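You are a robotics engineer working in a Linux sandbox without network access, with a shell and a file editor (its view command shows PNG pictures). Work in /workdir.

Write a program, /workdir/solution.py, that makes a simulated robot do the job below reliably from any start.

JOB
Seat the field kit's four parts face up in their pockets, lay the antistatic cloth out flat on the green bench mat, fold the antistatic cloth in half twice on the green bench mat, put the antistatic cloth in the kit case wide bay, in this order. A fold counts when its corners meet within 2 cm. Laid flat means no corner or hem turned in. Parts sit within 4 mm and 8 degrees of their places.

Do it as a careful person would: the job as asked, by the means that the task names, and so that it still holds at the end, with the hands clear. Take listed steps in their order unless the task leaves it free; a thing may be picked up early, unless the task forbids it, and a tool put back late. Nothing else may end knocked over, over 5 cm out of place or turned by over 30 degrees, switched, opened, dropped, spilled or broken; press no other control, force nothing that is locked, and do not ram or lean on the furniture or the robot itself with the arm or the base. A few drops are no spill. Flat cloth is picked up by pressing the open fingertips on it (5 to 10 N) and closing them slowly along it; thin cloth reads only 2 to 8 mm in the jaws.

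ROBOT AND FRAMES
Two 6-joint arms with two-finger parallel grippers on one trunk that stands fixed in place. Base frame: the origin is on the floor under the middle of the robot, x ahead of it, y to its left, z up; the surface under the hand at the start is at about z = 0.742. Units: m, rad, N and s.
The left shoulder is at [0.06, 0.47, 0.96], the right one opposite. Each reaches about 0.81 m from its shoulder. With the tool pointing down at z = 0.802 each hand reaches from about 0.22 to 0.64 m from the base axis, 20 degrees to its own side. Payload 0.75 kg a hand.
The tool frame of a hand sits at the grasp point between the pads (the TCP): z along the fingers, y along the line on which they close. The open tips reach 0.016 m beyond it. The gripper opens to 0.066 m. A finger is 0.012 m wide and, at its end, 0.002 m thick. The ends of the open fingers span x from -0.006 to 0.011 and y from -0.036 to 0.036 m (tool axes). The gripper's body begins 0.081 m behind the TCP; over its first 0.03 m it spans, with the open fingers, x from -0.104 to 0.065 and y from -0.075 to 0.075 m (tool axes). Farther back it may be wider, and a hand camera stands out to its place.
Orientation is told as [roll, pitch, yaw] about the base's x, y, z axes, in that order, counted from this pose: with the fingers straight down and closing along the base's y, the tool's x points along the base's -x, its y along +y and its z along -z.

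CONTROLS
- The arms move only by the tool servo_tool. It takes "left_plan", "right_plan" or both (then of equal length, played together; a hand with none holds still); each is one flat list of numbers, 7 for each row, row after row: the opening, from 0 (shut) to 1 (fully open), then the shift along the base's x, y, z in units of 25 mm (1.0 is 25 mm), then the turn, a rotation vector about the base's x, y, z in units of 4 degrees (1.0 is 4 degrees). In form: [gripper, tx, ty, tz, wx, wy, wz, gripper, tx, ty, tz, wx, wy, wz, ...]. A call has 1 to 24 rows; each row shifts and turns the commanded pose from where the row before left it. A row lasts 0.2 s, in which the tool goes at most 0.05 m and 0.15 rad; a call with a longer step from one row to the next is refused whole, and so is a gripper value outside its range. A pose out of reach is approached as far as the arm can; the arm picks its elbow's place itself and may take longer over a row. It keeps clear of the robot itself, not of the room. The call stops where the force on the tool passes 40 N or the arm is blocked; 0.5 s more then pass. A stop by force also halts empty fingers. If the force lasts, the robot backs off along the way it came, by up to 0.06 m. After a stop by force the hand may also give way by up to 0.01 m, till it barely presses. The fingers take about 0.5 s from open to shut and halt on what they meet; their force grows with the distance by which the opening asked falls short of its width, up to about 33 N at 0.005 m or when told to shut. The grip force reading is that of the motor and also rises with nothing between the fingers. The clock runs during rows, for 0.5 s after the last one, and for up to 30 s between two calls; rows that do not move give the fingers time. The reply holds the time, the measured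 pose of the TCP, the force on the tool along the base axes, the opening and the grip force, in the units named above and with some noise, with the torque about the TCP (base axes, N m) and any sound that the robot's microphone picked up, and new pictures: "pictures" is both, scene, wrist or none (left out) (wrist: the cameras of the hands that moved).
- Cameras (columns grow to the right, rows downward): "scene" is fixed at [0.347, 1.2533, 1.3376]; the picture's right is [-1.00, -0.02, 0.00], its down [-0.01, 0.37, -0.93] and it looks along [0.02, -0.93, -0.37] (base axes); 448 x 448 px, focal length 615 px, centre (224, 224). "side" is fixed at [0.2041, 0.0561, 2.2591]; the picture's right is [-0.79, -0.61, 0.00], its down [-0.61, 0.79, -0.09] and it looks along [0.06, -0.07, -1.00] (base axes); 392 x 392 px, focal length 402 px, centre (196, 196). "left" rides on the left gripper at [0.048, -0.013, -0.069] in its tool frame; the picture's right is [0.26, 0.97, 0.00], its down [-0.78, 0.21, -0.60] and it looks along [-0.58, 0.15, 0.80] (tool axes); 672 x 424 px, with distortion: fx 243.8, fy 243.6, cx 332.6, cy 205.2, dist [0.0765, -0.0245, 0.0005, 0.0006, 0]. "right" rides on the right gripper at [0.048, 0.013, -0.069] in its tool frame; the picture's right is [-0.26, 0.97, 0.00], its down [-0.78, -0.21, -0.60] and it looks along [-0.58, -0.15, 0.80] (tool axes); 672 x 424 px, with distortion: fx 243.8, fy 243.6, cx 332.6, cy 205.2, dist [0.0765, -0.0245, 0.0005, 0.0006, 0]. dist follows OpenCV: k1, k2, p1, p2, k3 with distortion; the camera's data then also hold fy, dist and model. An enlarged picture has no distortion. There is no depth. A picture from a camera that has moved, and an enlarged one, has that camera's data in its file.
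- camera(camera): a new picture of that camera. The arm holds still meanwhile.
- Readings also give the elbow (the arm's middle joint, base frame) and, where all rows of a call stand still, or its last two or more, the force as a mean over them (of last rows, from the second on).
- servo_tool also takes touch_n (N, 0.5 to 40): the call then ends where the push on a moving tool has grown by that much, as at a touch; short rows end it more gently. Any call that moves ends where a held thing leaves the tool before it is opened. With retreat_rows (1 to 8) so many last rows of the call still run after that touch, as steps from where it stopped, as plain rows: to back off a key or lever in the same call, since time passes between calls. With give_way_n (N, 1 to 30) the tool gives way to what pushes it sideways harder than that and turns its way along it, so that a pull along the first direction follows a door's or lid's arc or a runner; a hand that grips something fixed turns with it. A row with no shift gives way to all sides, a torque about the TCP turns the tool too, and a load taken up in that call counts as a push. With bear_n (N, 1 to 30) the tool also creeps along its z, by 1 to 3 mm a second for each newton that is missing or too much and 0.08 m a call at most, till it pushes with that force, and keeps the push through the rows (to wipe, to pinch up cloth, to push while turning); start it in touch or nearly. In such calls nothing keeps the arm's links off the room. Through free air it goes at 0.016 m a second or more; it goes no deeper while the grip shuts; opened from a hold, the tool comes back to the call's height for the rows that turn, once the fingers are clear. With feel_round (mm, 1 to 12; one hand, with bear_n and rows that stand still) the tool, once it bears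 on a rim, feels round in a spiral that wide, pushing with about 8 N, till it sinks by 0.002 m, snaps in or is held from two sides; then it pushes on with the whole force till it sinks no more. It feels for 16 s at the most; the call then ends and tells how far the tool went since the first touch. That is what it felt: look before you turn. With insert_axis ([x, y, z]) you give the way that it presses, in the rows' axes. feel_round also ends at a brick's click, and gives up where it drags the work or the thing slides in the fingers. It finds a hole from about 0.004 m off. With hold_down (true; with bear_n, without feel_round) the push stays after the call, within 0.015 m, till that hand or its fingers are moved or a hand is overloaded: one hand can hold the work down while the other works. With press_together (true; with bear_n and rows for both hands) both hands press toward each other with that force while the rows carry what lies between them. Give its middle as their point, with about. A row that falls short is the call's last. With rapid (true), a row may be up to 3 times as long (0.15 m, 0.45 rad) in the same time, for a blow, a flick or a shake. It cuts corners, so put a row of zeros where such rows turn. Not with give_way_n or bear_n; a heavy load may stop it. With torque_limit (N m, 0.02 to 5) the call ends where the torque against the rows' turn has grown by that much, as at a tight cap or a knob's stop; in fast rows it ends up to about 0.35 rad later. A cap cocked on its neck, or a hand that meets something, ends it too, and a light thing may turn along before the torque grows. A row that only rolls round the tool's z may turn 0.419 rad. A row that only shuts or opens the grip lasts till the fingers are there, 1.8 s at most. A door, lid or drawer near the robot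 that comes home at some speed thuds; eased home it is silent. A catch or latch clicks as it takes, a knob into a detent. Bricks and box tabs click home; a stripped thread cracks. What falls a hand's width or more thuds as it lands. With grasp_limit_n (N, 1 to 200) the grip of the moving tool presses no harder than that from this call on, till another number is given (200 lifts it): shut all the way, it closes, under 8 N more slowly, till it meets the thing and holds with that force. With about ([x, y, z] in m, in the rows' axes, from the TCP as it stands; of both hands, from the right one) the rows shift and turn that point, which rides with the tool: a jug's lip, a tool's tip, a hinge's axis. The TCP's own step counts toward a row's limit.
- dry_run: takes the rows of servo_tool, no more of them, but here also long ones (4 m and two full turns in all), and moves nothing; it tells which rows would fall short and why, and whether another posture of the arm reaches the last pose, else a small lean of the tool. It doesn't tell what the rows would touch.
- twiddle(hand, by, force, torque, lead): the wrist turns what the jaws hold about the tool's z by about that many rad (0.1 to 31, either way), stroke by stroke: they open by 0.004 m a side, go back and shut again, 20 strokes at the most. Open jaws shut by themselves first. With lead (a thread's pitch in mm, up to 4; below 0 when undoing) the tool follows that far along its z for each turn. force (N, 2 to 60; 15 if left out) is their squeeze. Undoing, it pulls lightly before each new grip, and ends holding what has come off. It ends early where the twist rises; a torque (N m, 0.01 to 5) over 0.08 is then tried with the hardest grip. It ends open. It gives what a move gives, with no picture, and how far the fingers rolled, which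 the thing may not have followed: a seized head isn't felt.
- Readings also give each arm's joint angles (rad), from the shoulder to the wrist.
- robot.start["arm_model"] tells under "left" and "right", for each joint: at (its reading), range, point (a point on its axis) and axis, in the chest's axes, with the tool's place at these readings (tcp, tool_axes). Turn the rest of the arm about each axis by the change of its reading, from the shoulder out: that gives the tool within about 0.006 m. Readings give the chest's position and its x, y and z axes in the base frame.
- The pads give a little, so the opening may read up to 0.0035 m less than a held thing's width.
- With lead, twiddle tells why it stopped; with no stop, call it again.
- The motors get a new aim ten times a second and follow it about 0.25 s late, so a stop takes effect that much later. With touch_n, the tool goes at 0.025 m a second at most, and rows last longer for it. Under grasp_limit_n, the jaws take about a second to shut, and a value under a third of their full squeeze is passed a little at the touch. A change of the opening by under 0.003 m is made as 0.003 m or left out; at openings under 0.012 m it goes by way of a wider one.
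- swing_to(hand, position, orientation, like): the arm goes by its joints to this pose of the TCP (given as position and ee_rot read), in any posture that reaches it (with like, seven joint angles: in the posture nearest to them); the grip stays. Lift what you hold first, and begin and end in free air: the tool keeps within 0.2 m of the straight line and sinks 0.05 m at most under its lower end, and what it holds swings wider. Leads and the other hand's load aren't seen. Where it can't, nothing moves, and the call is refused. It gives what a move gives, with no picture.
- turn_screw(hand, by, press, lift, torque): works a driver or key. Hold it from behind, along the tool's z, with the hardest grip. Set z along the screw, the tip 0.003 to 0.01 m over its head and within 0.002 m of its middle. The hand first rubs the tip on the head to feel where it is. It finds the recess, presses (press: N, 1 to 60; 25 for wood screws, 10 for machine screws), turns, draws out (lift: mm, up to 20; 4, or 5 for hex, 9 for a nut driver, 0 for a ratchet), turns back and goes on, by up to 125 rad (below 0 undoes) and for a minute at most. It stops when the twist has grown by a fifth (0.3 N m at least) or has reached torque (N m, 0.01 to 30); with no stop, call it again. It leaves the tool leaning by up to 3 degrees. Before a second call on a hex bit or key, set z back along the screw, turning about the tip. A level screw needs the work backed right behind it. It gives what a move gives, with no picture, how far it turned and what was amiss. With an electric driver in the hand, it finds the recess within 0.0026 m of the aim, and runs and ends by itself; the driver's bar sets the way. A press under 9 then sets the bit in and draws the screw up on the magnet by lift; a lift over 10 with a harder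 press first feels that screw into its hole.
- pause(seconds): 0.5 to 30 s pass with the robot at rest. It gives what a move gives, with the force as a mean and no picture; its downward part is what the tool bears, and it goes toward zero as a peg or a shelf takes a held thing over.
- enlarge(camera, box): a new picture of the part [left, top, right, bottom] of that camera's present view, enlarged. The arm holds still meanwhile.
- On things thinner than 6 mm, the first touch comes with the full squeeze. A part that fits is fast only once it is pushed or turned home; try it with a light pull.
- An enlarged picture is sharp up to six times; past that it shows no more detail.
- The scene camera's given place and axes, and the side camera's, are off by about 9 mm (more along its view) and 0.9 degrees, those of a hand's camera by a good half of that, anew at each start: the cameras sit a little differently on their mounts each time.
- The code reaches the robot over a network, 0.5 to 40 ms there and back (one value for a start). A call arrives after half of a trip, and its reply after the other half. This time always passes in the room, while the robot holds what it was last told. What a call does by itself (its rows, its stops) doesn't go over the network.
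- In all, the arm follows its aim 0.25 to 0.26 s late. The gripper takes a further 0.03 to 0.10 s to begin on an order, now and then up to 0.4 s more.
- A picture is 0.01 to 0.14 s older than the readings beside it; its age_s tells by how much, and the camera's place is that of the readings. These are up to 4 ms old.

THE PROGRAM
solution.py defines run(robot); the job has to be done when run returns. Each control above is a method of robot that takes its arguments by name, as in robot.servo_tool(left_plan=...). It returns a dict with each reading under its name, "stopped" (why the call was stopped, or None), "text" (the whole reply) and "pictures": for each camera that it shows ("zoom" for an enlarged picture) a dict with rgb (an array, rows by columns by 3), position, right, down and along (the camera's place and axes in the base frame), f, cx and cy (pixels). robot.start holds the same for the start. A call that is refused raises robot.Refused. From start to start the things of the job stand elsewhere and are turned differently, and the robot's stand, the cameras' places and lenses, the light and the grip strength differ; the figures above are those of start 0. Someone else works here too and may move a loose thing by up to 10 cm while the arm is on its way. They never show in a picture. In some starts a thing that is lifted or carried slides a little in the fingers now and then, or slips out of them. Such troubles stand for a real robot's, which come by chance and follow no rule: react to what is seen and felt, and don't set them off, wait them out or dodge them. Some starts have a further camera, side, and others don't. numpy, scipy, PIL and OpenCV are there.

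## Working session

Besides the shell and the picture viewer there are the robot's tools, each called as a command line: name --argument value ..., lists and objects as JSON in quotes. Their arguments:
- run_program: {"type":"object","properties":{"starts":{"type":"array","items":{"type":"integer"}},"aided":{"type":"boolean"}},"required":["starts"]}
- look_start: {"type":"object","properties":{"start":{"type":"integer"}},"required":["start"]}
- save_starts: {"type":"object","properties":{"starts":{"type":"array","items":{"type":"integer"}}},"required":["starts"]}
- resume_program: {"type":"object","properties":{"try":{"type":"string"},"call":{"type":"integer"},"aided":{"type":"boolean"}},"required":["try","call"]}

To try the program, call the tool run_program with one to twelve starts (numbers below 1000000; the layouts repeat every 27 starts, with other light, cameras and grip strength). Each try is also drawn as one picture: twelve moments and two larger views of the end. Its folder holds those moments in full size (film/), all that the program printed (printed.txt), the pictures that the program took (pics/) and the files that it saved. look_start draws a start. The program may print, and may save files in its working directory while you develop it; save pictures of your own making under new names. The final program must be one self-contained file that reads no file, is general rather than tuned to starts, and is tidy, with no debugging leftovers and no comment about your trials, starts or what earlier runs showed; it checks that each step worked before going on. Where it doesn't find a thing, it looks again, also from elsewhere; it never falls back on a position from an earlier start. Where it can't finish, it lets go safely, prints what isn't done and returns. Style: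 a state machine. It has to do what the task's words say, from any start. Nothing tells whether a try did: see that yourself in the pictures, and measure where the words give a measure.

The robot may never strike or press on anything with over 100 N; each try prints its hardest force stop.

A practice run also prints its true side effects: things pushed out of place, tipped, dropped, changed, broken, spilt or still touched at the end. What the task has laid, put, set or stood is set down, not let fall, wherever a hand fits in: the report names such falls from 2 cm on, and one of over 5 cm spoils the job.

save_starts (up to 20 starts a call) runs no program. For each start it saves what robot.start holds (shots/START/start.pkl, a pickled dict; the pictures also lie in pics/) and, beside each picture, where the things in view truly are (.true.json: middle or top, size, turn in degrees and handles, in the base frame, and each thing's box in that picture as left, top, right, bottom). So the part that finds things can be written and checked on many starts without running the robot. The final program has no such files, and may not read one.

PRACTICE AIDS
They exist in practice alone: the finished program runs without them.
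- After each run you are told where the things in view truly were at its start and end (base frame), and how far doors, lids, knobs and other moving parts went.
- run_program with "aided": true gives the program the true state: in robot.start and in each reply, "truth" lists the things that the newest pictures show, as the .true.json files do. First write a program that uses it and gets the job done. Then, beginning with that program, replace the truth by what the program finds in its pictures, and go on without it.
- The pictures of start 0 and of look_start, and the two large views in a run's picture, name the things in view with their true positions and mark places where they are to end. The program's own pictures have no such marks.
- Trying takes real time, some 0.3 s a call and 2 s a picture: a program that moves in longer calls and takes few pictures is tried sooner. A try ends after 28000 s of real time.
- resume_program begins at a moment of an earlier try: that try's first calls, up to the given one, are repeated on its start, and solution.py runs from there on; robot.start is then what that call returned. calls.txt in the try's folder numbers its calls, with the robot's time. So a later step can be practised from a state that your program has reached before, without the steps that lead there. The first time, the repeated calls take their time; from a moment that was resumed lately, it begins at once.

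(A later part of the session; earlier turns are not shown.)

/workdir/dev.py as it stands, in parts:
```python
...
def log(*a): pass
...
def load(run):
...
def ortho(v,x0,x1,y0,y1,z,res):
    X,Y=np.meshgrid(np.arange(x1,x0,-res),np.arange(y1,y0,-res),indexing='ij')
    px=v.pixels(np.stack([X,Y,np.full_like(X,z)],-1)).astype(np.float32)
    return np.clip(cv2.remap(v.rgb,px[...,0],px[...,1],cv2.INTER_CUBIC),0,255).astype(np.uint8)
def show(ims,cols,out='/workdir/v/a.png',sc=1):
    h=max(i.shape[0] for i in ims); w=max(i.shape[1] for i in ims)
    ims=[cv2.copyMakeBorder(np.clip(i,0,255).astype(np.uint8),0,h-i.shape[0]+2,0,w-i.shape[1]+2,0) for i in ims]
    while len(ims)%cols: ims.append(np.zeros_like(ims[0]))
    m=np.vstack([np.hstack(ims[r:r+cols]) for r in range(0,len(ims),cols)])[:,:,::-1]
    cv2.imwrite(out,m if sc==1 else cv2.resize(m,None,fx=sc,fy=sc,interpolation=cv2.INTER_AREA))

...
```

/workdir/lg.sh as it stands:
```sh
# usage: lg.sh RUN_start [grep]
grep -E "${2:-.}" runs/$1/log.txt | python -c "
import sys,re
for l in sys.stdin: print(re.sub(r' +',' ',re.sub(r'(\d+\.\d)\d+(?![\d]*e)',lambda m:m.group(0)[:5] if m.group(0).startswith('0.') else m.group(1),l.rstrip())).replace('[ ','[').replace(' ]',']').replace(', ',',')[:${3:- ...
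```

```bash
cd /workdir; cat src/45_cloth.py src/60_flatten.py
```

```text
# ---------------------------------------------------------------- seeing the cloth

CLOTH_SIDE = 0.345


def cloth_mask(rgb):
    red, blue, bright = tints(rgb)
    return (red > 0.2) & (blue > -0.07) & (blue > 0.3 * red - 0.25) & (bright > 35)


def bench_mask(rgb):
    red, blue, bright = tints(rgb)
    return mat_mask(rgb) | ((abs(red - 0.13) < 0.15) & (blue < -0.1) & (bright > 60))


def chart_cloth(views, mat):
    """Where the views show cloth and where bare bench; the steepest view of a place counts most."""
    chart = Chart((mat.near - 0.1, mat.right - 0.38), (mat.far + 0.08, mat.left + 0.33), mat.level + 0.002, 0.0015)
    cloth = bench = total = 0
    shown_rgb = 0  # dev
    for view in views:
        rgb, shown = chart.draw(view)
        sight = chart.points - view.position
        weight = shrink(shown & (rgb.max(-1) > 38), 3) * (sight[..., 2] / np.linalg.norm(sight, axis=-1)) ** 12
        cloth, bench, total = cloth + weight * cloth_mask(rgb), bench + weight * bench_mask(rgb), total + weight
        shown_rgb = shown_rgb + weight[..., None] * rgb  # dev
    charted(chart, shown_rgb / (total[..., None] + 1e-20), mat)  # dev
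    return chart, grow(shrink(grow(cloth > total / 2, 2), 3), 1), bench > total / 2


class Tip:
    """A corner of an outline."""

    def __init__(self, index, point, inward, angle):
        self.index, self.point, self.inward, self.angle = index, point, inward, angle
        self.square = 1.3 < angle < 1.92


class Outline:
    """The cloth's outline on the bench, anticlockwise in even steps."""

    STEP = 0.003

    def __init__(self, points):
        points = gaussian_filter1d(points, 1.2, axis=0, mode="wrap")
        self.area = cross(points, np.roll(points, -1, 0)).sum() / 2
        points, self.area = points[::int(np.sign(self.area))], abs(self.area)
        points = np.vstack([points, points[:1]])
        way = np.r_[0, np.cumsum(np.linalg.norm(np.diff(points, axis=0), axis=1))]
        self.points = np.stack([np.interp(np.arange(0, way[-1], self.STEP), way, axis) for axis in points.T], 1)
        self.centre = self.points.mean(0)
        self.cover = self.area / CLOTH_SIDE ** 2
        self.length = np.linalg.norm(self.points[:, None] - self.points, axis=-1).max()
        back, ahead = (np.roll(self.points, shift, 0) - self.points for shift in (13, -13))
        angles = np.arctan2(cross(ahead, back), (back * ahead).sum(1)) % (2 * np.pi)
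        self.tips = []
        for i in np.argsort(angles):
            if self.tips and angles[i] > 2.5:
                break
            if all(distance(self.points[i], tip.point) > 0.03 for tip in self.tips):
                self.tips.append(Tip(i, self.points[i], unit(unit(back[i]) + unit(ahead[i])), angles[i]))

    def point(self, index):
        return self.points[index % len(self.points)]

    def holds(self, point):
        return cv2.pointPolygonTest(self.points.astype(np.float32), (float(point[0]), float(point[1])), False) > 0

    def edge(self, index):
        """The outline's point at this index and the way into the cloth from there."""
        return self.point(index + np.arange(-1, 2)).mean(0), left_of(unit(self.point(index + 6) - self.point(index - 6)))

    def edge_near(self, point):
        return self.edge(np.argmin(np.linalg.norm(self.points - point, axis=1)))

    def bow(self, first, last):
        piece = self.point(np.arange(min(first, last), max(first, last) + 1))
        return abs(cross(piece - piece[0], unit(piece[-1] - piece[0]))).max()

    def straight_from(self, tip, sense):
        """The index where the straight edge that leaves this corner ends, and the corner there, if any."""
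        steps = 8
        while steps < 135 and self.bow(tip.index, tip.index + sense * steps) < 0.005 + 0.04 * steps * self.STEP:
            steps += 1
        ahead = {(sense * (other.index - tip.index)) % len(self.points): other for other in self.tips}
        ends = [count for count in ahead if max(steps - 14, 0) < count <= steps + 2]
        if ends:
            return tip.index + sense * max(ends), ahead[max(ends)]
        return tip.index + sense * max(steps - 8, 6), None

    def corners(self):
        """The corners of the four-sided figure that fits: near left, near right, far right, far left."""
        box = cv2.boxPoints(cv2.minAreaRect(self.points.astype(np.float32))).astype(float)
        box = box[np.argsort([heading(corner - box.mean(0)) for corner in box])]
        lines = []
        for start, end in zip(box, np.roll(box, -1, 0)):
            along = (self.points - start) @ (end - start) / distance(start, end) ** 2
            side = self.points[(along > 0.1) & (along < 0.9) & (cross(unit(end - start), self.points - start) < 0.05)]
            side = side if len(side) > 5 else np.array([start, end])
            lines.append((side.mean(0), np.linalg.svd(side - side.mean(0))[2][0]))
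        found = np.array([p + u * cross(q - p, v) / cross(u, v) for (p, u), (q, v) in zip(np.roll(lines, 1, 0), lines)])
        return np.roll(found, -np.argmax(found @ [-1, 1]), 0)

    def corner_near(self, guess, ways):
        """Where the two edges that run along these ways from near the guess would meet, and their true ways."""
        lines = []
        for way, other in (ways, ways[::-1]):
            along, across = (self.points - guess) @ way, (self.points - guess) @ other
            side = self.points[(along > 0.03) & (along < 0.14) & (abs(across) < 0.04)]
            if len(side) < 15:
                raise Trouble("the cloth's corner isn't where it should be")
            line = np.linalg.svd(side - side.mean(0))[2][0]
            lines.append((side.mean(0), line * np.sign(line @ way)))
        (p, u), (q, v) = lines
        return p + u * cross(q - p, v) / cross(u, v), np.array([u, v])


def overhead(arm, target, tilt, height=1.35):
    """A pose from which the hand's camera looks down on the target."""
    bearing = arm.bearing(target)
    radius = np.clip(distance(target, arm.kin.shoulder) - 0.10, 0.2, 0.405 if arm.side < 0 else 0.355)
    return hanging_from(at(arm.kin.shoulder[:2] + radius * direction(bearing), height), tool_axes(bearing, tilt), arm)


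def see_cloth(rig, mat, guess):
    """The cloth's outline; looks again from elsewhere while it isn't seen whole from above."""
    left, right = rig.arms
    left.opening = right.opening = FULL_OPENING
    rig.travel({left: overhead(left, mat.centre + [-0.05, 0.05], 0.15), right: overhead(right, guess, -0.15)})
    views = [rig.look(left)]
    if guess[1] > mat.left:
        rig.travel({left: overhead(left, guess, 0.1)})
        views.append(rig.look(left))
    for elsewhere in (mat.centre + [0, -0.35], mat.centre, mat.centre + [0.1, 0.15], None):
        for tilt in (-0.15, 0.25):
            rig.travel({right: overhead(right, guess, tilt)})
            views.append(rig.look(right))
        chart, cloth, _ = chart_cloth(views, mat)
        patches = blobs(cloth, 3000)
        shape = Outline(chart.places(outline(patches[0]))) if patches else None
        if shape and (elsewhere is None or distance(shape.centre, guess) < 0.15):
            seen(rig, shape)  # dev
            return shape
        guess = shape.centre if shape else elsewhere
    raise Trouble("the cloth isn't to be seen")


def glance(rig, arm, mat, target):
    """The cloth's outline as one hand sees it from above the target."""
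    arm.opening = FULL_OPENING
    rig.travel({arm: overhead(arm, target, 0.15, 1.28)})
    chart, cloth, _ = chart_cloth([rig.look(arm)], mat)
    patches = blobs(cloth, 3000)
    if not patches:
        raise Trouble("the cloth isn't to be seen")
    seen(rig, None)  # dev
    return Outline(chart.places(outline(patches[0])))


# ---------------------------------------------------------------- laying the cloth flat

def tip_pinches(tip, bite=0.028):
    return [Pinch(tip.point, tip.inward, bite), Pinch(tip.point, tip.inward, bite + 0.014)]


def top_layer_pinches(tip):
    return [Pinch(tip.point, tip.inward, 0.04 + inset, -inset) for inset in (0.004, 0.012, 0.02)]


def edge_pinches(shape, index, bites=(0.02, 0.028, 0.038)):
    return [Pinch(*shape.edge(index), bite) for bite in bites]


def assign_hands(rig, mat, one, other):
    """Which hand takes which list of pinches, or None if neither way works."""
    for left, right in sorted([(one, other), (other, one)], key=lambda pair: pair[1][0].edge[1] - pair[0][0].edge[1]):
        if (abs(wrap(heading(left[0].edge - right[0].edge) - np.pi / 2)) < 1.7
                and plan_pinches(rig, mat, {rig.left: left[0], rig.right: right[0]})):
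            return {rig.left: left, rig.right: right}
    return None


def hem_holds(rig, mat, shape, luck):
    """Two-handed holds on the straight edges that leave a square corner, the most promising first."""
    holds = []
    for tip, sense in itertools.product([tip for tip in shape.tips if tip.square], (1, -1)):
        last, end = shape.straight_from(tip, sense)
        length, bow = distance(tip.point, shape.point(last)), shape.bow(tip.index, last)
        if not 0.23 < length < 0.37:
            continue
        whole = bool(end and end.square and length > 0.31)
        inset = sense * (8 if whole else 10)
        hands = assign_hands(rig, mat, edge_pinches(shape, tip.index + inset),
                             tip_pinches(end) if end and end.angle < 1.3 else edge_pinches(shape, last - inset))
        if hands:
            skew = abs(wrap(heading(tip.point - shape.point(last)) - np.pi / 2, np.pi))
            holds.append((min(length, 0.335) + 0.04 * whole - bow - 0.04 * skew + luck.normal(0, 0.005), hands, whole and skew < 0.5))
    return [hold[1:] for hold in sorted(holds, key=lambda hold: -hold[0])]


def diagonal_hold(rig, mat, shape):
    """For cloth drawn out long: its leading end, and a hem a little way from the trailing corner."""
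    if shape.length < 0.37 or len(shape.tips) < 2:
        return None
    ends = max(itertools.combinations(shape.tips, 2), key=lambda pair: distance(pair[0].point, pair[1].point))
    trailing, leading = sorted(ends, key=lambda tip: tip.point[1])
    if not 1.0 < trailing.angle < 2.0:
        return None
    steps = max((shape.straight_from(trailing, sense)[0] - trailing.index for sense in (1, -1)), key=abs)
    index = trailing.index + np.sign(steps) * int(np.clip(abs(steps) - 3, 16, 40))
    return assign_hands(rig, mat, tip_pinches(leading), edge_pinches(shape, index))


def outlying_tip(rig, mat, shape, luck):
    """A corner that sticks out of the heap and that the right hand can take."""
    drawn = shape.centre[1] > mat.right
    tips = sorted(shape.tips, key=lambda tip: tip.angle - 6 * distance(tip.point, shape.centre)
                  + 8 * tip.point[1] * drawn + luck.normal(0, 0.25))
    tips += [Tip(index, *shape.edge(index), np.pi) for index in luck.integers(len(shape.points), size=12)]
    return next((tip for tip in tips if tip.point[1] > mat.right - 0.24 and tip_pinches(tip)[0].plan(rig.right, mat)), None)


def fetch_back(rig, mat, shape, luck):
    """Cloth that lies beyond the right hand's reach is lifted by the left and laid on the mat."""
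    arm = rig.left
    spots = shape.centre + luck.normal(0, 0.03, (30, 2))
    pinches = [Pinch(spot, left_of(direction(arm.bearing(spot))), 0.05, -0.005) for spot in spots if shape.holds(spot)]
    if not take_up(rig, mat, {arm: [pinch for pinch in pinches if pinch.plan(arm, mat)][:3]}):
        raise Trouble("the cloth can't be taken up")
    start, end = arm.pose()[0][:2], mat.centre + [-0.1, 0.02]
    if rig.move({arm: [within_reach(arm, at(point, mat.level + height), arm.yaw, mat) for point, height in
                       ((start, 0.15), (start, 0.33), (end + [0, 0.06], 0.33), (end + [0, 0.03], 0.15), (end, 0.03))]}, 0.15):
        raise Trouble("the cloth is caught")
    let_go(rig, [arm])
    return end


def draw_out(rig, mat, tip, pinches):
    """Lifts the cloth by one corner and draws it out over the mat, so that another corner trails."""
    arm = rig.right
    if not take_up(rig, mat, {arm: pinches}):
        return tip.point
    start, first_yaw = arm.pose()[0][:2], arm.yaw
    yaw = 0.5 + wrap(first_yaw + np.pi / 2 - heading(tip.inward) - 0.5, np.pi)
    top, end = mat.centre + [-0.09, -0.36], mat.centre + [-0.09, 0.18]

    def through(stations):
        return {arm: [within_reach(arm, at(point, mat.level + height), turned, mat) for point, height, turned in stations]}
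    stop = rig.move(through([(start, 0.15, first_yaw), ((start + top) / 2, 0.33, (first_yaw + yaw) / 2), (top, 0.46, yaw)]), 0.2)
    stop = stop or rig.grip({arm: 0}, 3) or rig.move(through(
        [(top + (end - top) * 0.87 * share, 0.45 - 0.41 * share, yaw) for share in (0.25, 0.5, 0.75, 1)] + [(end, 0.012, yaw)]), 0.15)
    if stop:
        raise Trouble("drawing the cloth out: " + stop)
    let_go(rig, [arm], (0, 1))
    return mat.centre + [-0.09, -0.05]


def hang(pair, centre, height):
    """Lifts the cloth clear of the bench and brings it square to the robot above the given point."""
    pair.carry([(pair.centre + (centre - pair.centre) * share, min(level, height), pair.angle + (np.pi / 2 - pair.angle) * share)
                for share, level in ((0.05, 0.13), (0.3, 0.25), (0.65, height), (1, height))], 0.17)
    pair.rig.grip({arm: 0 for arm in pair.rig.arms}, 3)


def lay_out(rig, mat, hands, depth, backwards=False):
    """Hangs the cloth from both hands and lays it down, drawing it smooth. Tells whether it was taken up."""
    held = take_up(rig, mat, hands)
    if not held:
        return False
    pair = Pair(rig, mat, held)
    y = mat.left - 0.025 - max(CLOTH_SIDE, pair.span + 0.02) / 2
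    first, last = (mat.near + depth + 0.07, mat.near + 0.045) if backwards else (mat.near - 0.005, mat.near + depth + 0.015)
    hang(pair, np.array([first, y]), depth + 0.05)
    stations = [(0, depth + 0.01), (0.3, depth * 0.73)]
    stations += [(0.6, depth * 0.38), (0.88, 0.04), (1, 0.012)] if backwards else [(0.6, depth * 0.48), (0.88, 0.08), (1, 0.04)]
    pair.carry([(np.array([first + (last - first) * share, y]), height, np.pi / 2) for share, height in stations], 0.12)
    let_go(rig, rig.arms, (np.sign(last - first), 0))
    return True


def lies_flat(shape, mat):
    corners = shape.corners()
    sides = np.linalg.norm(corners - np.roll(corners, 1, 0), axis=1)
    missing = max(np.linalg.norm(shape.points - corner, axis=1).min() for corner in corners)
    overhang = (abs(mat.to_local(corners)) - MAT_HALF).max()
    log('flat?', shape.cover, sides, missing, overhang)
    return shape.cover > 0.96 and sides.min() > CLOTH_SIDE - 0.014 and missing < 0.013 and overhang < 0.004


class Spreader:
    """Chooses and does the next move that opens the cloth further."""

    def __init__(self, rig, mat):
        self.rig, self.mat, self.luck = rig, mat, np.random.default_rng(0)
        self.best, self.idle, self.backwards, self.slanted = 0.0, 0, False, False

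    def step(self, shape):
        """Returns where the cloth should lie afterwards."""
        rig, mat = self.rig, self.mat
        if shape.points[:, 1].max() > mat.left + 0.08:
            return fetch_back(rig, mat, shape, self.luck)
        self.idle = 0 if shape.cover > min(self.best + 0.04, 0.8) else self.idle + 1
        self.best = max(self.best, shape.cover)
        holds = hem_holds(rig, mat, shape, self.luck) if shape.cover > 0.38 else []
        diagonal = None if holds or (self.slanted and shape.cover < 0.42) else diagonal_hold(rig, mat, shape)
        self.slanted = bool(diagonal)
        if self.idle > 3 or not (holds or diagonal):
            self.best, self.idle = (0.0, 0) if self.idle > 3 else (self.best, self.idle)
            tag('drag')  # dev
            tip = outlying_tip(rig, mat, shape, self.luck)
            if tip is None:
                return fetch_back(rig, mat, shape, self.luck)
            return draw_out(rig, mat, tip, tip_pinches(tip) + top_layer_pinches(tip)[1:2])
        hands, clean = holds[0] if holds else (diagonal, False)
        self.backwards = clean and shape.cover > 0.88 and not self.backwards
        tag('back' if self.backwards else 'hem' if holds else 'kite')  # dev
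        laid = lay_out(rig, mat, hands, CLOTH_SIDE - 0.02 if holds else 0.28, self.backwards)
        return mat.centre + [-0.05, 0] if laid else shape.centre

    def unfold(self, shape):
        """Opens a poor fold by lifting the top layer at its open corner."""
        self.best, self.idle, self.backwards = 0.0, 0, False
        tip = min(shape.tips, key=lambda tip: distance(tip.point, shape.corners()[1]))
        tag('unfold')  # dev
        return draw_out(self.rig, self.mat, tip, top_layer_pinches(tip))
```

```bash
cd /workdir; cat src/30_rig.py src/80_job.py
```

```text
# ---------------------------------------------------------------- arms

HAND_BALLS = np.array([[0, 0, -0.02, 0.015], [0, 0, -0.06, 0.035], [0, 0, -0.11, 0.045], [0, 0.05, -0.11, 0.032],
                       [0, -0.05, -0.11, 0.032], [-0.075, 0, -0.12, 0.038], [0.046, 0, -0.095, 0.025],
                       [0, 0, -0.165, 0.045], [0, 0, -0.215, 0.045]])

FINGER_TIP = np.array([[-0.0025, 0, 0.016], [0.0074, 0, 0.016], [0.0074, 0.002, 0.016]])
FINGER_ROOT = np.array([[-0.03, 0, -0.075], [0.024, 0, -0.05], [0.026, 0.05, -0.055]])


class Arm:
    """One arm. Poses are those of the point between the fingertips, corrected by the calibration."""

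    TIP = np.array([0.0025, 0.0, TIP_LENGTH])
    SLACK = np.array([0.002, 0.008, 0.005, 0.003, 0.004, 0.002])

    def __init__(self, name, start):
        self.name = name
        self.side = 1 if name == "left" else -1
        self.kin = Kinematics(start["arm_model"][name], np.array(start["chest position"]))
        self.offsets = np.zeros(6)
        self.trail = np.zeros(6)
        self.opening = FULL_OPENING
        self.yaw = 0.0
        self.gains = np.ones(3, np.float32)
        self.fingers = None
        self.read(start)
        position, axes = self.kin.forward(self.joints)
        eye, eye_axes = self.told_eye(start["pictures"][name])
        self.told_mount = (eye - position) @ axes, axes.T @ eye_axes
        self.mount = self.told_mount

    @staticmethod
    def told_eye(picture):
        axes = np.array([picture["right"], picture["down"], picture["along"]]).T
        return np.array(picture["position"]), Rotation.from_matrix(axes).as_matrix()

    def read(self, reply):
        axes = Rotation.from_euler("xyz", reply[self.name + "_ee_rot"]).as_matrix() @ TOOL_DOWN
        self.joints = self.kin.inverse(np.array(reply[self.name + "_position"]), axes)
        self.gap = reply[self.name + "_finger_gap"]

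    def pose(self):
        position, axes = self.kin.forward(self.joints + self.offsets)
        return position + axes @ self.TIP, axes

    def joints_for(self, tip, axes):
        return self.kin.inverse(tip - axes @ self.TIP, axes) - self.offsets

    def reaches(self, tip, axes):
        return self.kin.allows(self.joints_for(tip, axes))

    def bearing(self, point):
        return heading(np.asarray(point)[:2] - self.kin.shoulder[:2])

    def leaning(self, tip, yaw, least=0.0, most=0.8):
        """The most upright pose facing along yaw that reaches the point, or None."""
        for tilt in np.arange(least, most + 0.01, 0.05):
            if self.reaches(tip, tool_axes(yaw, tilt)):
                return tip, tool_axes(yaw, tilt)
        return None

    def joints_at(self, picture):
        eye, eye_axes = self.told_eye(picture)
        axes = eye_axes @ self.told_mount[1].T
        return self.kin.inverse(eye - axes @ self.told_mount[0], axes)

    def eye(self, joints):
        position, axes = self.kin.forward(joints + self.offsets)
        return position + axes @ self.mount[0], axes @ self.mount[1]

    def view(self, picture):
        view = View(picture, *self.eye(self.joints_at(picture)))
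        view.rgb = view.rgb * self.gains
        view.hidden = self.fingers if self.gap > 0.06 and self.fingers is not None else self.finger_wedges(picture)
        return view

    def finger_wedges(self, picture):
        """The parts of a picture that the fingers may cover at their present gap."""
        view = View(picture, *self.mount)
        mask = np.zeros(view.rgb.shape[:2], np.uint8)
        for side in (1, -1):
            points = (np.linspace(FINGER_TIP, FINGER_ROOT, 12).reshape(-1, 3) + [0, self.gap / 2, 0]) * [1, side, 1]
            cv2.fillConvexPoly(mask, cv2.convexHull(view.pixels(points).round().astype(np.int32)), 1)
        return grow(mask, 3)

    def rows(self, poses, opening):
        """Servo rows through the poses; each joint is led by the slack that it trails with."""
        joints = self.joints
        position, axes = self.kin.forward(joints + self.SLACK * self.trail)
        rows = []
        for pose in poses:
            wanted = joints if pose is None else self.joints_for(*pose)
            self.trail = np.clip(self.trail + (wanted - joints) / 0.003, -1, 1)
            joints = wanted
            next_position, next_axes = self.kin.forward(joints + self.SLACK * self.trail)
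            shift, spin = next_position - position, turn_vector(next_axes @ axes.T)
            shift *= min(1, 0.049 / (np.linalg.norm(shift) + 1e-9))
            spin *= min(1, 0.148 / (np.linalg.norm(spin) + 1e-9))
            position, axes = position + shift, turn(spin) @ axes
            rows += [opening / FULL_OPENING, *(shift / 0.025), *(spin / np.radians(4))]
        return [float(value) for value in rows]


def hand_gap(one, other):
    """The room between two grippers in these poses."""
    first, second = (tip + HAND_BALLS[:, :3] @ axes.T for tip, axes in (one, other))
    return (np.linalg.norm(first[:, None] - second, axis=-1) - HAND_BALLS[:, 3] - HAND_BALLS[:, 3:]).min()


class Rig:
    """Both arms and the calls that move them."""

    ROW_TIME = 0.2
    MOST_ROWS = 24

    def __init__(self, robot):
        self.robot = robot
        self.left, self.right = Arm("left", robot.start), Arm("right", robot.start)
        self.arms = self.left, self.right

    def play(self, poses, **options):
        """Plays equally long lists of poses (None: stand still). Returns why it stopped, or None."""
        done, setbacks = 0, 0
        while done < len(next(iter(poses.values()))):
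            plans = {arm.name + "_plan": arm.rows(path[done:done + self.MOST_ROWS], arm.opening)
                     for arm, path in poses.items()}
            reply = self.robot.servo_tool(**plans, **options)
            for arm in self.arms:
                arm.read(reply)
            if not reply["stopped"]:
                short = re.search(r"out of reach[^\n]*? row (\d+)", reply["text"])
                if short: log('SHORT', reply["text"][short.start():][:170].split('\n')[0].replace('approached as far as the arm can', ''))  # dev
                done += int(short.group(1)) if short else self.MOST_ROWS
                continue
            row = re.search(r"in row (\d+)", reply["stopped"])
            setbacks += 1
            if not row or setbacks > 2 or "left the tool" not in reply["stopped"]:
                return reply["stopped"]
            done += int(row.group(1)) - 1
        return None

    def shift(self, steps, **options):
        """Plays plain rows, each an opening, a shift and perhaps a turn of the commanded pose."""
        def row(opening, shift, spin=np.zeros(3)):
            return [float(value) for value in (opening / FULL_OPENING, *(shift / 0.025), *(spin / np.radians(4)))]
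        reply = self.robot.servo_tool(**options, **{arm.name + "_plan": sum((row(*step) for step in rows), [])
                                                    for arm, rows in steps.items()})
        for arm in self.arms:
            arm.read(reply)
        for arm, rows in steps.items():
            arm.opening = rows[-1][0]
        return reply["stopped"]

    def move(self, paths, speed=0.18, **options):
        """Moves the given arms together through their waypoints, in straight lines."""
        poses = {arm: [] for arm in paths}
        last = {arm: arm.pose() for arm in paths}
        for goals in zip(*paths.values()):
            steps = {arm: (goal[0] - last[arm][0], turn_vector(goal[1] @ last[arm][1].T))
                     for arm, goal in zip(paths, goals)}
            count = max(int(np.ceil(max(np.linalg.norm(shift) / (speed * self.ROW_TIME), np.linalg.norm(spin) / 0.12, 1)))
                        for shift, spin in steps.values())
            for (arm, (shift, spin)), goal in zip(steps.items(), goals):
                tip, axes = last[arm]
                poses[arm] += [(tip + shift * s, turn(spin * s) @ axes) for s in np.arange(1, count + 1) / count]
                last[arm] = goal
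        return self.play(poses, **options)

    def travel(self, goals, speed=0.22):
        """A move through free air. After a stop the hands rise a little and try once more."""
        if self.move({arm: [goal] for arm, goal in goals.items()}, speed):
            steps = {arm: 0.03 * (UP - at(direction(arm.bearing(arm.pose()[0])), 0)) for arm in goals}
            self.move({arm: [(arm.pose()[0] + step, arm.pose()[1])] for arm, step in steps.items()})
            stop = self.move({arm: [goal] for arm, goal in goals.items()}, speed / 2)
            if stop:
                raise Trouble("on the way: " + stop)

    def settle(self, goals, within=0.0015, tries=5):
        """Corrects what friction leaves between the tools and their goals."""
        for _ in range(tries):
            astray = {arm: [goal] for arm, goal in goals.items() if self.miss(arm, goal) > within}
            if not astray or self.move(astray):
                break

    def creep(self, arm, tip, ways):
        """Goes the last millimetres only forwards along the ways, so that no joint turns back against its friction."""
        for _ in range(10):
            left = np.maximum(ways @ (tip - arm.pose()[0]), 0)
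            left *= left > [X.close, X.close, 0.001]
            if not left.any() or self.shift({arm: [(arm.opening, 0.6 * left @ ways)]}):
                break
        return tip - arm.pose()[0]

    @staticmethod
    def miss(arm, goal):
        tip, axes = arm.pose()
        return max(np.linalg.norm(goal[0] - tip), 0.08 * np.linalg.norm(turn_vector(goal[1] @ axes.T)))

    def grip(self, openings, rows=1, **options):
        for arm, opening in openings.items():
            arm.opening = float(np.clip(opening, 0, FULL_OPENING))
        return self.play({arm: [None] * rows for arm in openings}, **options)

    def picture(self, arm):
        self.grip({arm: arm.opening})
        return self.robot.camera(camera=arm.name)["pictures"][arm.name]

    def look(self, arm):
        return arm.view(self.picture(arm))


# ---------------------------------------------------------------- the state machine

class Job:
    """Each state does or checks one step and returns the next state. After trouble the hands let go and look anew."""

    MOST_VISITS = {"calibrate": 4, "seat_part": 14, "check_kit": 6, "spread": 70, "fold_once": 10, "fold_again": 9, "stow": 5}
    STEPS = ("seating the parts", "laying the cloth flat", "folding it once", "folding it again", "stowing it")

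    def __init__(self, robot):
        self.robot, self.rig = robot, Rig(robot)
        self.mat = self.kit = self.spreader = self.shape = self.guess = None
        self.loose, self.steps_done, self.visits = list(PARTS), 0, {}

    def run(self):
        state = self.calibrate
        while state:
            name = state.__name__
            self.visits[name] = self.visits.get(name, 0) + 1
            if self.visits[name] > self.MOST_VISITS.get(name, 80):
                break
            log('STATE', name)
            try:
                state = state()
            except (Trouble, self.robot.Refused) as trouble:
                print("%s: %s" % (name, str(trouble)[:70]))
                log('TROUBLE', trouble)
                state = self.recover(state)
        self.clear_hands()
        print("not done: " + ", ".join(self.STEPS[self.steps_done:]) if self.steps_done < len(self.STEPS) else "done")

    def recover(self, state):
        """Sets down what the hands hold. Returns the state that takes a fresh look."""
        at_kit = state in (self.seat_part, self.check_kit)
        try:
            if at_kit:
                self.kit.put_back(self.loose[0] if self.loose else None)
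            elif self.mat:
                put_cloth_down(self.rig, self.mat)
        except (Trouble, self.robot.Refused) as trouble:
            print("letting go: %s" % trouble)
        return state if at_kit or not self.mat else self.check_cloth

    def clear_hands(self):
        for arm in self.rig.arms:
            arm.opening = FULL_OPENING
            if arm.pose()[0][2] < BENCH_HEIGHT + 0.12:
                self.rig.move({arm: [shifted(arm, 0.1 * UP)]})
            self.rig.move({arm: [parked(arm)]})

    def calibrate(self):
        self.mat = survey(self.rig, 0.15 * np.sin(2 * (self.visits["calibrate"] - 1)))
        self.kit, self.spreader = Kit(self.rig, self.mat), Spreader(self.rig, self.mat)
        self.guess = self.mat.centre + [-0.03, -0.35]
        W.mat = self.mat; log('mat', self.mat.numbers(), self.mat.level)  # dev
        return self.seat_part

    def seat_part(self):
        self.kit.locate(self.loose)
        if self.kit.seat(self.loose[0]):
            self.loose.pop(0)
        return self.seat_part if self.loose else self.check_kit

    def check_kit(self):
        self.loose = self.kit.unseated()
        self.mat.case = self.kit.case.frame()
        W.hist.append('P%d' % self.visits.get('seat_part', 0)); log('KIT', [rel(p) for p in PARTS])  # dev
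        if self.loose:
            return self.seat_part
        self.steps_done = max(self.steps_done, 1)
        return self.check_cloth

    def check_cloth(self):
        """Goes on from the furthest step that the cloth's shape bears out."""
        shape = self.shape = see_cloth(self.rig, self.mat, self.guess)
        self.guess = shape.centre
        report(self)  # dev
        if self.steps_done >= 4 and is_packet(shape):
            if lies_in_bay(shape, self.mat):
                self.steps_done = 5
                return None
            return self.stow if shape.centre[1] < self.mat.left - 0.05 else None
        if self.steps_done == 3 and is_strip(shape):
            return self.fold_again
        folded, self.steps_done = self.steps_done >= 3 and shape.cover < 0.6, 1
        if shape.cover > 0.8 and lies_flat(shape, self.mat):
            self.steps_done = 2
            return self.fold_once
        return self.unfold if folded and shape.centre[1] < self.mat.left - 0.05 else self.spread

    def spread(self):
        self.guess = self.spreader.step(self.shape)
        return self.check_cloth

    def unfold(self):
        self.guess = self.spreader.unfold(self.shape)
        return self.check_cloth

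    def fold_once(self):
        tag('fold1')  # dev
        self.guess, self.steps_done = fold_once(self.rig, self.mat, self.shape), 3
        tag('F1')  # dev
        return self.check_cloth

    def fold_again(self):
        tag('fold2')  # dev
        self.guess, self.steps_done = fold_again(self.rig, self.mat, self.shape), 4
        tag('F2')  # dev
        return self.check_cloth

    def stow(self):
        tag('stow')  # dev
        self.guess = stow(self.rig, self.mat, self.shape)
        tag('ST')  # dev
        return self.check_cloth


def run(robot):
    Job(robot).run()
```

```bash
cd /workdir
cat mkres.py; python - <<'E'
from dev import *
import json
L,extra=pickle.load(open('runs/065_start11/log.pkl','rb'))
print({k:(v if k!='rgb' else None) for k,v in L[0][2]['pictures'].get('scene',{}).items()}, list(L[0][2]['pictures']))
for n,kw,r in L:
    if n=='enlarge': print(kw)
t=[t for n,kw,r in L for t in (r.get('truth') or []) if t['name']=='antistatic cloth']
print(t[0])
ims=[cv2.imdecode(r['pictures']['zoom']['rgb'],1) for n,kw,r in L if n=='enlarge']
print([i.shape for i in ims])
E
grep -n "SEEN\|FOLD1" runs/065_start11/log.txt | cut -c1-300
```

```text
from dev import *
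import base64,zlib
D=[]
for name in sys.argv[1:]:
    L,rig,V,extra=load(name)
    st={k:v for k,v in L[0][2].items() if k not in('text','truth')}; st['pictures']={c:{k:(v.tolist() if hasattr(v,'tolist') else v) for k,v in p.items() if k!='rgb'} for c,p in st['pictures'].items()}
    keys=np.array([[r['time'],*r['left_position'],*r['right_position']] for n,kw,r in L if 'left_position' in r],np.float32)
    D.append((name,keys,st,extra['mat'],{a.name:(a.offsets,a.mount,a.gains,np.packbits(a.fingers).tobytes(),a.fingers.shape) for a in rig.arms},{k:v for k,v in extra.items() if k not in('left','right','mat')}))
    print(name,[(i,n[0]) for i,(n,kw,r) in enumerate(L)][-6:])
open('res.py','w').write('''
def resumed(robot):
    import base64,zlib
    D=pickle.loads(zlib.decompress(base64.b64decode(%r)))
    r=robot.pause(seconds=0.5); key=np.array([r['time'],*r['left_position'],*r['right_position']])
    W.name,_,robot.start,m,A,W.more=min(D,key=lambda d:(abs(d[1]-key)@[0.001,1,1,1,1,1,1]).min()); rig=Rig(robot); log('resumed',W.name)
    for a in rig.arms:
        a.offsets,a.mount,a.gains,f,sh=A[a.name]; a.fingers=np.unpackbits(np.frombuffer(f,np.uint8))[:sh[0]*sh[1]].reshape(sh)>0
        a.read(r); a.opening=FULL_OPENING if a.gap>0.06 else (0 if a.gap<0.01 else a.gap)
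    return rig,Mat(*m)
'''%base64.b64encode(zlib.compress(pickle.dumps(D))))
{} ['right']
{'camera': 'scene', 'box': [253, 158, 337, 243]}
{'camera': 'scene', 'box': [200, 161, 310, 271]}
{'camera': 'scene', 'box': [200, 161, 310, 271]}
{'camera': 'scene', 'box': [200, 161, 310, 271]}
{'camera': 'scene', 'box': [199, 168, 310, 280]}
{'name': 'antistatic cloth', 'centre': [0.396, -0.153, 0.745], 'corners': [[0.317, 0.02, 0.743], [0.312, -0.323, 0.741], [0.48, -0.322, 0.75], [0.484, 0.018, 0.754]], 'top_z': 0.764, 'own_corners': [[0.315, 0.008, 0.747], [0.317, 0.02, 0.743], [0.312, -0.323, 0.741], [0.332, -0.329, 0.75]], 'lies_open': 0.51}
[(448, 448, 3), (448, 448, 3), (448, 448, 3), (448, 448, 3), (448, 448, 3)]
2:10 t303 SEEN 1 heap 0.46 0.51 [[315, 8, 5], [317, 20, 1], [312, -323, -1], [332, -329, 8]] [90, 96, 98, 102, 104, 115]
3:10 t303 FOLD1 [[315, 8, 5], [317, 20, 1], [312, -323, -1], [332, -329, 8]] 0.4622 [[ 0.3246 -0.0032]
16:56 t350 SEEN 3 heap 0.24 0.25 [[310, -53, 5], [312, -40, 1], [370, -11, 16], [397, -1, 9]] [67, 99, 103, 122, 133, 141]
```

```bash
cd /workdir; head -1 runs/065_start11/log.txt; head -1 runs/064_start11/log.txt;  head -1 runs/063_start11/log.txt; head -1 runs/062_start11/log.txt; cat src/40_survey.py | sed -n 1,60p
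```

```text
1 t297 resumed 057_start5
1 t200 resumed 057_start11
1 t200 resumed 057_start11
1 t200 resumed 057_start11


# ---------------------------------------------------------------- calibration

BENCH_HEIGHT = 0.742
MAT_HALF = np.array([0.228, 0.218])
MAT_THICKNESS = 0.002
FINGER_EDGE = np.array([[-0.0067, 0.0, -0.004], [-0.0025, 0.0, 0.016], [0.0074, 0.0, 0.016],
                        [0.0074, 0.0016, 0.016], [0.0109, 0.0125, -0.004]])
SIDES = np.array([[1.0, 0.0], [0.0, 1.0], [-1.0, 0.0], [0.0, -1.0]])
SURVEY_POSTURES = [(0.38, 0.1, 1.29, 0.0, -0.15), (0.50, 0.2, 1.21, -0.5, 0.0), (0.42, -0.25, 1.13, 0.5, 0.0),
                   (0.52, -0.3, 1.2, 0.2, -0.1), (0.55, -0.05, 1.12, -0.4, 0.4), (0.45, 0.15, 1.1, -0.9, 0.1)]


class Mat(Frame):
    """The bench mat: its place, the height of its top and its edges as seen from the robot."""

    def __init__(self, x, y, yaw, level):
        super().__init__(x, y, yaw)
        self.level, self.case = level, None
        (self.near, self.right), (self.far, self.left) = self.centre - MAT_HALF, self.centre + MAT_HALF


def find_camera_mount(arm, pictures):
    """Where the hand's camera sits, from the open fingers, which stay dark in all its pictures."""
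    bright = np.median([picture["rgb"].max(-1) for picture in pictures], 0).astype(np.float32)
    view = View(pictures[0], *arm.told_mount)
    fingers = blobs(bright < (np.percentile(bright, 10) + np.median(bright[:120])) / 2, 3000)[:2]
    if len(fingers) < 2:
        raise Trouble("the fingers don't show in the %s camera" % arm.name)
    arm.fingers = grow(fingers[0] | fingers[1], 4)
    fingers.sort(key=lambda mask: np.nonzero(mask)[1].mean())
    tips, edges, models = [], [], []
    for mask, side in zip(fingers, (-1, 1)):
        edge = outline(mask)
        tips.append(edge[np.argmax(edge @ (view.pixels([0, 0, 0.06]) - np.argwhere(mask).mean(0)[::-1]))])
        edge = edge[np.linalg.norm(edge - tips[-1], axis=1) < 50]
        edges.append(sharpen(bright, edge, outward(mask, edge), 3.0))
        models.append((FINGER_EDGE + [0, arm.gap / 2, 0]) * [1, side, 1])

    def tip_errors(shift):
        return (view.pixels(np.array([model[2] for model in models]) - shift) - tips).ravel()

    def edge_errors(shift):
        return np.concatenate([distance_to_path(edge, view.pixels(model - shift)) for edge, model in zip(edges, models)])

    rough = least_squares(tip_errors, np.zeros(3), x_scale=0.001)
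    fine = least_squares(edge_errors, rough.x, x_scale=0.001, loss="soft_l1")
    if np.median(fine.fun) > 1.5:
        raise Trouble("the fingers' outline in the %s camera isn't clear" % arm.name)
    return arm.told_mount[0] + fine.x


def calibrate(pictures, height):
    """Fits both arms' joint offsets and the mat's place to the mat's border in all pictures."""
    arms = list(pictures)
    seats, sightings = {}, []
    for arm in arms:
        arm.gains = white_balance([picture["rgb"].astype(np.float32) for picture in pictures[arm]])
        seats[arm] = find_camera_mount(arm, pictures[arm])
```

```bash
cd /workdir; python mkres.py 057_start11 >/dev/null; sh lg.sh 064_start11 "FLAT|held|hang|laid|FOLD1|slid| P " 200; python - <<'E'
from dev import *
L,rig,V,ex=load('064_start11')
ids=[i for i in V if L[i][0]=='camera']; print(ids,[V[i].arm for i in ids])
r=[i for i in ids if V[i].arm=='right']
ims=[ortho(V[r[0]],0.25,0.72,-0.37,0.15,0.744,0.001),ortho(V[r[2]],0.25,0.72,-0.37,0.15,0.744,0.001)]
show(ims,2)
E
```

```text
10 t205 FLAT [[302,114,1],[637,95,20],[624,-234,15],[291,-224,4]]
37 t240 slid left 0.000 0.002 0.022 across -0.001 5 0.002 0.044 [3,4,4,4,3,3,3]
37 t240 slid right 0.007 -0.000 0.022 across -0.002 5 0.002 0.044 [6,4,3,2,1,1,0]
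39 t243 STOP stopped in row 3 (right hand): the held thing left the tool; the commanded pose is now the measured one
40 t244 P left ridge 0.044 tilt 0.00 0.002 OK
40 t244 P right ridge 0.044 tilt 0.00 0.000 fail
49 t254 STOP stopped in row 1 (right hand): the held thing left the tool; the commanded pose is now the measured one
62 t272 slid right 0.000 0.002 0.027 across 0.001 5 0.002 0.053 [0,1,2,3,2,4,5,3]
64 t275 P right ridge 0.054 tilt 0.00 0.002 OK
64 t275 held [array([0.002,-0.016]),array([0.002,0.016])] [0.002,0.002]
67 t281 hang [[252,0,26],[270,5,28],[265,-327,44],[230,-324,60]]
68 t286 laid [[315,8,5],[317,20,1],[311,-323,-1],[332,-329,7]]
80 t296 FOLD1 [[315,8,5],[317,20,1],[312,-323,-1],[332,-329,8]] 0.493 [[0.319 0.017]
83 t297 overhang 0.017
101 t319 STOP stopped in row 1 (right hand): the held thing left the tool; the commanded pose is now the measured one
104 t322 slid right 0.002 0.009 0.018 across -0.002 7 0.002 0.026 [8,11,13,10,10]
106 t325 P right scoop 0.026 tilt 0.08 0.003 OK
[4, 7, 10, 74, 77, 80, 82, 123, 126, 129, 131] ['left', 'right', 'right', 'left', 'right', 'right', 'right', 'left', 'right', 'right', 'right']
```

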